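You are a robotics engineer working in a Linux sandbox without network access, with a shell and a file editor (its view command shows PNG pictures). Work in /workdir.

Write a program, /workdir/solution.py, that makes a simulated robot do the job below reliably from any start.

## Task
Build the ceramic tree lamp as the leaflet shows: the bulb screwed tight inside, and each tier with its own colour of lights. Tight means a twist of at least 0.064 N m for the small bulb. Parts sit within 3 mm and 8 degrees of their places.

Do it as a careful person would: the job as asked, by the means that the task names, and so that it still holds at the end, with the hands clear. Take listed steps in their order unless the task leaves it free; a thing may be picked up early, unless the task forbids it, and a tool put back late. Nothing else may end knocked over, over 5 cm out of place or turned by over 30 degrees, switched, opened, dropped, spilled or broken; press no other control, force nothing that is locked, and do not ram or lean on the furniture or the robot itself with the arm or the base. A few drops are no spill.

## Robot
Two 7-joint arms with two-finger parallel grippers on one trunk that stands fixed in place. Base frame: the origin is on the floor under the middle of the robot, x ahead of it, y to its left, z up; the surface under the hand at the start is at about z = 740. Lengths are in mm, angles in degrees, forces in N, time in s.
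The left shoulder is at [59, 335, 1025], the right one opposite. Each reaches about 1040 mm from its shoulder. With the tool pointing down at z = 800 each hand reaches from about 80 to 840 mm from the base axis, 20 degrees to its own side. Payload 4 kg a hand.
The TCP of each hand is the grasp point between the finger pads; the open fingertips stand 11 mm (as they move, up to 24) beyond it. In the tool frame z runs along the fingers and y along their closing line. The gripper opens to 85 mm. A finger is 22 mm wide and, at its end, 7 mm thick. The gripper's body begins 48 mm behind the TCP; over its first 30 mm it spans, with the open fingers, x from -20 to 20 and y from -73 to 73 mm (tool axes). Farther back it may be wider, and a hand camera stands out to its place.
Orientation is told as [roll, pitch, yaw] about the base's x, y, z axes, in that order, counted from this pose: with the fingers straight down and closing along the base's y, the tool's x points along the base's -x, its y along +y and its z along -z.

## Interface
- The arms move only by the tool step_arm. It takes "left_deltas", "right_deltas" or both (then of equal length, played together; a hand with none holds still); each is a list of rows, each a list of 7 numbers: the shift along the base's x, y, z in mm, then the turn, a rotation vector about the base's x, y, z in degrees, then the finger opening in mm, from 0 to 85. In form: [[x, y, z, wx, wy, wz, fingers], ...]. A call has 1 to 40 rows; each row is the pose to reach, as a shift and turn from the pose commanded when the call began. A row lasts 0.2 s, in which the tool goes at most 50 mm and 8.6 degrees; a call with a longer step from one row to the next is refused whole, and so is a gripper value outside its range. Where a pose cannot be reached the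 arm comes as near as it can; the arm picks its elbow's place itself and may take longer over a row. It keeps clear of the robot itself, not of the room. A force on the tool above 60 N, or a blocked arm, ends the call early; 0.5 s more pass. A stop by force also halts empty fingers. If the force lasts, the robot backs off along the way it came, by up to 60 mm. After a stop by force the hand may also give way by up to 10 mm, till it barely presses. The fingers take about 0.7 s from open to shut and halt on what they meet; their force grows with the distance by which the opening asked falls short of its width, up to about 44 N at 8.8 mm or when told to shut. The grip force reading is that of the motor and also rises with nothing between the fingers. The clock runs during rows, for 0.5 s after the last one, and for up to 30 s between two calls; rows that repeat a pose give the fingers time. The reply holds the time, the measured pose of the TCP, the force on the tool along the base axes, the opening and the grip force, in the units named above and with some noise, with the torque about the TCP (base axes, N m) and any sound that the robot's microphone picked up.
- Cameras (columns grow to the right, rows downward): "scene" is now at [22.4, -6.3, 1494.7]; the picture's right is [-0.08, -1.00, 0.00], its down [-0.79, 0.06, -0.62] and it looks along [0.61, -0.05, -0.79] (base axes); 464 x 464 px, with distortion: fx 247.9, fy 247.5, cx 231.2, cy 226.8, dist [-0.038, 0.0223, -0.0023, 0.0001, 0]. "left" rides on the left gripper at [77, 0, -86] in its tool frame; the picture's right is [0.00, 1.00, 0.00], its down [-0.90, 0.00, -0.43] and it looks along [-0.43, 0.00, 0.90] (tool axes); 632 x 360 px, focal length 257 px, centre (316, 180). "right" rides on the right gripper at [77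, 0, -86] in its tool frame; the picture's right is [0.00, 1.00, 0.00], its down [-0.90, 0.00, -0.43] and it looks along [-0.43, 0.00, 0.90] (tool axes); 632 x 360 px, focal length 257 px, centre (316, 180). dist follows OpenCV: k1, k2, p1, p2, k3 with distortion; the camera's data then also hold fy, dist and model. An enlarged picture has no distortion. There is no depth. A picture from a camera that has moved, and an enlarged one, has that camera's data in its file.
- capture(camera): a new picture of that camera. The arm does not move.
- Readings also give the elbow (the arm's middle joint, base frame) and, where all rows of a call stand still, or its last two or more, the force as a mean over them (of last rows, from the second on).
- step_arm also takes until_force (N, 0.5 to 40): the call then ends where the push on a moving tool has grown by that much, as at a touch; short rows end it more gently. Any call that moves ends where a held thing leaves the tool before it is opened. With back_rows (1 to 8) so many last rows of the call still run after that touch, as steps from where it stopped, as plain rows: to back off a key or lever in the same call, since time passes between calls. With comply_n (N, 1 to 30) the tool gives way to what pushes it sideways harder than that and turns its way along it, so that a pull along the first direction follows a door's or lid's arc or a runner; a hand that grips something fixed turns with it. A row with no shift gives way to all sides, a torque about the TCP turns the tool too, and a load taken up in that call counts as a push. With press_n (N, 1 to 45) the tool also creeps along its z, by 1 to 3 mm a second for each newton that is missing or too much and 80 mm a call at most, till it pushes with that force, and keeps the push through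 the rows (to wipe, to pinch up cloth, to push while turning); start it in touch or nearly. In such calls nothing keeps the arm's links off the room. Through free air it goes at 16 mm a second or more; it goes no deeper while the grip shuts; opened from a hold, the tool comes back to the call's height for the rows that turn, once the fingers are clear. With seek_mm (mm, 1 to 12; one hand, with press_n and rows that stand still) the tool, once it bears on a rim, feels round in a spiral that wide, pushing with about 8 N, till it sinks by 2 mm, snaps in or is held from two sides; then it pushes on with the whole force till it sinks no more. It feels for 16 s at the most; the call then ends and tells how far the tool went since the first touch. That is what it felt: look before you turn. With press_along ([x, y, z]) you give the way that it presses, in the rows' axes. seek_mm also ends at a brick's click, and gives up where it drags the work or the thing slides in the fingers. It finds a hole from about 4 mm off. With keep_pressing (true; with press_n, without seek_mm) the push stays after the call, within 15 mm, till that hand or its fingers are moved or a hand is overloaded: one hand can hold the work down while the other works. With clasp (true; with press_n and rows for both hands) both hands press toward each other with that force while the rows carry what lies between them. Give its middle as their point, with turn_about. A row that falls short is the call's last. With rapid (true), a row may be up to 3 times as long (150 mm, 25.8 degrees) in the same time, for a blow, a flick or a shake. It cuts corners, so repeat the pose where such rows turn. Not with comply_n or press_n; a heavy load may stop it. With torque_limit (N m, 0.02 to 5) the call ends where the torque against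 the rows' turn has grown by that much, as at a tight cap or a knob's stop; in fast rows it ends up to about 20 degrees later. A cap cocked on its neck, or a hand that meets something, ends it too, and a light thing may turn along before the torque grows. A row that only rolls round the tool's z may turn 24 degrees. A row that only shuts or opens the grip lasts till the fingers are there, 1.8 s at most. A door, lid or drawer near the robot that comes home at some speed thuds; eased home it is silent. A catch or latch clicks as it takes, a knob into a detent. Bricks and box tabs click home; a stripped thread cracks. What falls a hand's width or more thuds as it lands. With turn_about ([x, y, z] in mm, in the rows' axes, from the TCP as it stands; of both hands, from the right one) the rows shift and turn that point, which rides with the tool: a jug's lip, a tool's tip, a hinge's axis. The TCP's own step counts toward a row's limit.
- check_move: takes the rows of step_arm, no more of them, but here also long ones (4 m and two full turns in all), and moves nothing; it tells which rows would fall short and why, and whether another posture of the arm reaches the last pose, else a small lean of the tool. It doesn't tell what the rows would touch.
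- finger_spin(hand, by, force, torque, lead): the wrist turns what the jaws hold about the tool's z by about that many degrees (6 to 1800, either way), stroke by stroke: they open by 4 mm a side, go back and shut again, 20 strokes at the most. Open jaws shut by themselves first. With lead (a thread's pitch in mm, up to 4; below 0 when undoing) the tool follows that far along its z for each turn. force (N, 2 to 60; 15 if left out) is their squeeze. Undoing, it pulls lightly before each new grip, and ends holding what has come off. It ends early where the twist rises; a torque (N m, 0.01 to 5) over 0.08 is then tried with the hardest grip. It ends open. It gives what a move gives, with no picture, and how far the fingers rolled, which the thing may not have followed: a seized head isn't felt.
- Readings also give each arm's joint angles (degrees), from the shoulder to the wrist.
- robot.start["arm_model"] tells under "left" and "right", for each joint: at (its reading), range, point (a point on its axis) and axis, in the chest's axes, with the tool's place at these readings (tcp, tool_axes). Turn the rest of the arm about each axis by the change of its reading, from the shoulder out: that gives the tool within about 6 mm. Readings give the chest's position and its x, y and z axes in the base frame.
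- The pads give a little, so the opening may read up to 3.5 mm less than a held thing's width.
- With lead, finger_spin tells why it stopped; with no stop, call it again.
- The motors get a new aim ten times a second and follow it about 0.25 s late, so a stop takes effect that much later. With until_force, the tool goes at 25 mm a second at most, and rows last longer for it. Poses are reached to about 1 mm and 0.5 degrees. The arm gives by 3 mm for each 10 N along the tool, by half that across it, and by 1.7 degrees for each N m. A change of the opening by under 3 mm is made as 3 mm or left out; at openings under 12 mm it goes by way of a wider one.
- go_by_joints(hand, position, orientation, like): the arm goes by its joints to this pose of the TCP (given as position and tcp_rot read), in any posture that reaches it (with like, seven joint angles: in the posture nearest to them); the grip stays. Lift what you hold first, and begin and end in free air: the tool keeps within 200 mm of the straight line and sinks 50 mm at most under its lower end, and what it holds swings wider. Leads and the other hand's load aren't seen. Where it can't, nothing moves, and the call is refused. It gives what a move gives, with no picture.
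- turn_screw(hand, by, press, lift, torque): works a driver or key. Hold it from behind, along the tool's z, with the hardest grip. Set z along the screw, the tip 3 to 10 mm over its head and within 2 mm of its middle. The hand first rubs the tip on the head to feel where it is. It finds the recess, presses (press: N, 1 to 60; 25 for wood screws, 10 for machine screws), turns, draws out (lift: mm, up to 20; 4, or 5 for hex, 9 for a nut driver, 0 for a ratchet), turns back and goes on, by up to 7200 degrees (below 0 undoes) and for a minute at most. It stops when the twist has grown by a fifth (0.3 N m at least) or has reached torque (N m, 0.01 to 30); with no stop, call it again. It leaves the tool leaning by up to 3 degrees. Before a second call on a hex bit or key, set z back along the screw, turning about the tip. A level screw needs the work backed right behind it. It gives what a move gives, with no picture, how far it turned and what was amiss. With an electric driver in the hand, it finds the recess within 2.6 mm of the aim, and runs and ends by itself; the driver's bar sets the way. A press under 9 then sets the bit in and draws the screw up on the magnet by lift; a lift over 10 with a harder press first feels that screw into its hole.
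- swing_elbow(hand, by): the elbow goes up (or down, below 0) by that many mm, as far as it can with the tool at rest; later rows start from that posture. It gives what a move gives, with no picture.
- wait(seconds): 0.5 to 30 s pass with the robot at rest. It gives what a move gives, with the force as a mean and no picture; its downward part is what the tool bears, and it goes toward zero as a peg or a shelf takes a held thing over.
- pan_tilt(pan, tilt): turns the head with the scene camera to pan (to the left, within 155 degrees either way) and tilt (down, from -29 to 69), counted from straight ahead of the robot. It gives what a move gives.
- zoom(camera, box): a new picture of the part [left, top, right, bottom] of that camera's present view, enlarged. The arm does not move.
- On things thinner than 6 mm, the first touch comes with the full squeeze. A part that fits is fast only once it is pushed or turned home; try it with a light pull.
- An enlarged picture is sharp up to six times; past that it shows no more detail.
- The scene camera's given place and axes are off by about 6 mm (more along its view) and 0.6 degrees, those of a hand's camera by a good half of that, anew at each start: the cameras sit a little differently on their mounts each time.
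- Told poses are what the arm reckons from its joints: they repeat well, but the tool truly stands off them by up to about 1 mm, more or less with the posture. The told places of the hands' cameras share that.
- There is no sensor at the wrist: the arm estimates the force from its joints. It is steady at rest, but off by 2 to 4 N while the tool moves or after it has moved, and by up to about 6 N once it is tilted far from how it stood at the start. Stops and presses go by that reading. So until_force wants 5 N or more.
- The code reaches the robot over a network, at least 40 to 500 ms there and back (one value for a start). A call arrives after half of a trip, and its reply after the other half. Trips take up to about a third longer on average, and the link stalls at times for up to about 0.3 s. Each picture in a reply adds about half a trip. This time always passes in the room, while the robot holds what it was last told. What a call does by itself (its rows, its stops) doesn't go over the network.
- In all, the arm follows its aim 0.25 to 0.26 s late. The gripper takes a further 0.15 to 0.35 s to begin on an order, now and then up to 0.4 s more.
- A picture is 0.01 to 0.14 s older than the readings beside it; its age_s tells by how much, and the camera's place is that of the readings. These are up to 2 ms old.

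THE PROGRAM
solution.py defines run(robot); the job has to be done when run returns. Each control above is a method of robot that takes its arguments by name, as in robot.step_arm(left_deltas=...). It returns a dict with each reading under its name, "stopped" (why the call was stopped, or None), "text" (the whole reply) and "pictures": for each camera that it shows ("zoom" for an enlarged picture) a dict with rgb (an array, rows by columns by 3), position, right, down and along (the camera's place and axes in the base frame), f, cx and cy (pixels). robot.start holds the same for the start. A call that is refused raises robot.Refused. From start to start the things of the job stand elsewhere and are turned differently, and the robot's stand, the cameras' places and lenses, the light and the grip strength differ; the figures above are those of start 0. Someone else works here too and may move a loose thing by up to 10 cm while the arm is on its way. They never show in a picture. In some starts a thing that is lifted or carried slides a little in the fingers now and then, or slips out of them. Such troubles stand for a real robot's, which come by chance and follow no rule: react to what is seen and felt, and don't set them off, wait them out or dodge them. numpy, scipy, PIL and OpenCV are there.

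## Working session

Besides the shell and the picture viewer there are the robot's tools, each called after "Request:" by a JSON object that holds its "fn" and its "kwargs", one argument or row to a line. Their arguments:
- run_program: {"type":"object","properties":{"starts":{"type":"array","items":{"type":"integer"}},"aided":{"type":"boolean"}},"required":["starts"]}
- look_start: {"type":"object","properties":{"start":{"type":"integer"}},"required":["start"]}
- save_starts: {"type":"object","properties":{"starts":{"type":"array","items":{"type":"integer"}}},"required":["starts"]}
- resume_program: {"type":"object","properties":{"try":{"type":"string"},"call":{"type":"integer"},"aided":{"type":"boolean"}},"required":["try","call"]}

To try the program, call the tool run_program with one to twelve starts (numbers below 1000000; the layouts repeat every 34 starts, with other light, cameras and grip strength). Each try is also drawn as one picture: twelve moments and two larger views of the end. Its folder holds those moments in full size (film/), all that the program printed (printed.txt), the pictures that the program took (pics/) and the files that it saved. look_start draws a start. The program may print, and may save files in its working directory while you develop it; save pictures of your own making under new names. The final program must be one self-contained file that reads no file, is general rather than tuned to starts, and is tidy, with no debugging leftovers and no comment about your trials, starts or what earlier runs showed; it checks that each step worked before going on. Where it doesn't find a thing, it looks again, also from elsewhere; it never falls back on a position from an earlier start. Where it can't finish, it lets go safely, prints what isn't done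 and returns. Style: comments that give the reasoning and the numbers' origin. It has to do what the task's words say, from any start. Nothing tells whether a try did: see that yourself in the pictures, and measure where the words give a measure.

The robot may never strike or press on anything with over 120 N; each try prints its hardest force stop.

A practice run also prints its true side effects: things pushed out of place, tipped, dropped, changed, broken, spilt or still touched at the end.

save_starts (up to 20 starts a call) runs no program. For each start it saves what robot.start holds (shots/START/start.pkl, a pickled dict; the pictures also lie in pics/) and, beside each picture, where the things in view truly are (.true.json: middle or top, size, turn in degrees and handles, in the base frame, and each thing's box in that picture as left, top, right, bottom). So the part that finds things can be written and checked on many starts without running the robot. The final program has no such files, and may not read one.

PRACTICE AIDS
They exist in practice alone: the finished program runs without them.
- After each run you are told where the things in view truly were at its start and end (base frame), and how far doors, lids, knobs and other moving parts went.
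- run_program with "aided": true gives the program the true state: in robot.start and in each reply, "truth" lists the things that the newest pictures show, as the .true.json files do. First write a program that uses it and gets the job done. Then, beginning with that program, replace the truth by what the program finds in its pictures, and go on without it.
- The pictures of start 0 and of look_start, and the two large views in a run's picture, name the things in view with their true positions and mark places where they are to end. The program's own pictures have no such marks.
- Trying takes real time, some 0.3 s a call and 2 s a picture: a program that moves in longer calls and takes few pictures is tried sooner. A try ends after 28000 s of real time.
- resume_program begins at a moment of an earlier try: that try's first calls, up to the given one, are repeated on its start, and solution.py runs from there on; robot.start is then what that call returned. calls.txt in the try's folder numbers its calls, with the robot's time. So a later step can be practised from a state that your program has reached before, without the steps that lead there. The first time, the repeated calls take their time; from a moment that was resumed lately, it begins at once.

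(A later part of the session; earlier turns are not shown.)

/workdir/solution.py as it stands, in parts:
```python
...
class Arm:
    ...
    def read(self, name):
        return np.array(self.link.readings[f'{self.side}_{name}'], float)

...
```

View /workdir/runs/062_start498/film.png

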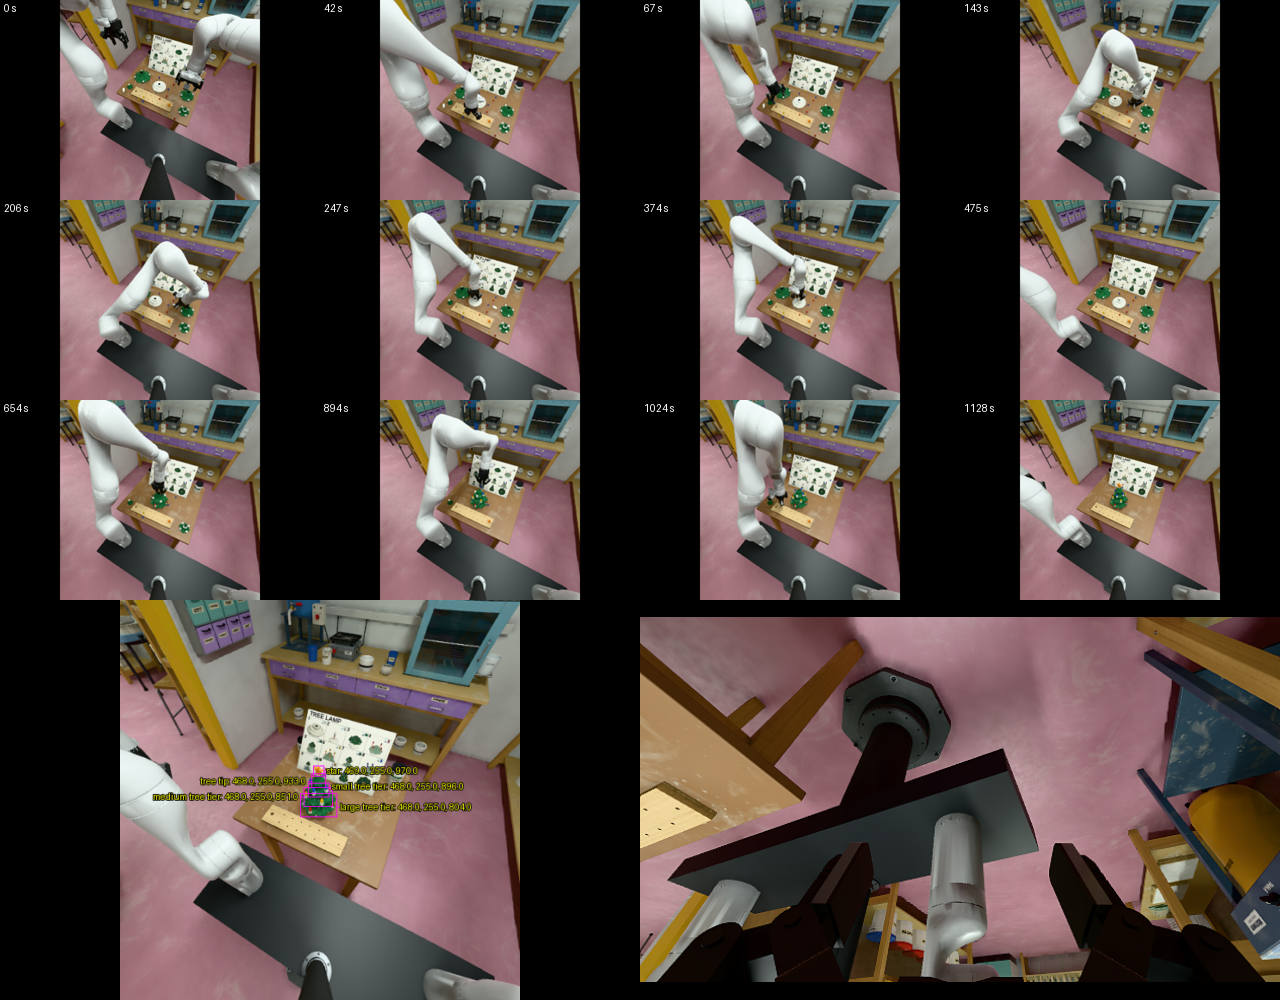

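```bash
cd /workdir && cmp solution.py dev/final_062.py && echo same && wc -l solution.py && python3 -c "import ast;ast.parse(open('solution.py').read());print('parses')" && grep -nE "open\(|pickle|truth|imwrite|\.save\(|np\.load|start [0-9]|trial" solution.py | head -20; ls; head -40 solution.py
```

```text
same
2333 solution.py
parses
368:            trial = Frame((spots[i] + spots[j] - R @ (pattern[k] + pattern[m])) / 2, R)
369:            value = np.exp(-(cdist(trial(pattern), spots).min(1) / 5) ** 2).sum()
370:            if value + 3 > best and (value := value + merit(trial)) > best:
371:                best, pose = value, trial
833:    def trial(kind, R):
840:    upright = [trial(kind, about('z', tray.yaw + way)) for kind in kinds if kind != 'bulb'
846:        fallen = [trial(kind, about('z', way) @ SHAPES[kind].fallen) for kind in kinds
1115:    def is_open(a, b, gap):
1126:                  if free(pose) and is_open(end, pose, gap)] for end in (start, goal)]
1141:        if all(is_free(arm, stop, points, gap, slack) for stop in stops) and all(is_open(*leg, gap) for leg in legs(stops)):
1406:                                       lambda trial: 1 - norm(trial.p - rough.p) / 20 - norm(trial.R - rough.R) * 5)
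1816:        for trial in [goal, *(goal * standing((0, 0, 0), turn) for turn in turns), *map(goal.shifted, [*near, *far])]:
1817:            spot = trial * arm.load.pose.inverse()
1818:            if trial is not goal:
__pycache__
dev
pics
runs
shots
solution.py
start0
"""Builds the ceramic tree lamp.  Lengths are in mm, angles in degrees, forces in N."""
import collections
import contextlib
import functools
import itertools
import math

import cv2
import numpy as np
from scipy.optimize import least_squares
from scipy.spatial import ConvexHull, KDTree
from scipy.spatial.distance import cdist
from scipy.spatial.transform import Rotation

TABLE = 740.0                       # height of the table top, from the task
UP = np.array([0.0, 0.0, 1.0])


class Trouble(Exception):
    """A step did not work out."""


class NoWay(Trouble):
    """No free way was found; nothing has moved."""


class Stuck(Trouble):
    """A part does not go home."""


# ---------------------------------------------------------------- geometry

def about(axis, angle):
    """The matrix of a turn about one of the axes 'x', 'y', 'z'."""
    c, s = math.cos(math.radians(angle)), math.sin(math.radians(angle))
    return np.array({'x': [[1, 0, 0], [0, c, -s], [0, s, c]],
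                     'y': [[c, 0, s], [0, 1, 0], [-s, 0, c]],
                     'z': [[c, -s, 0], [s, c, 0], [0, 0, 1]]}[axis])
```

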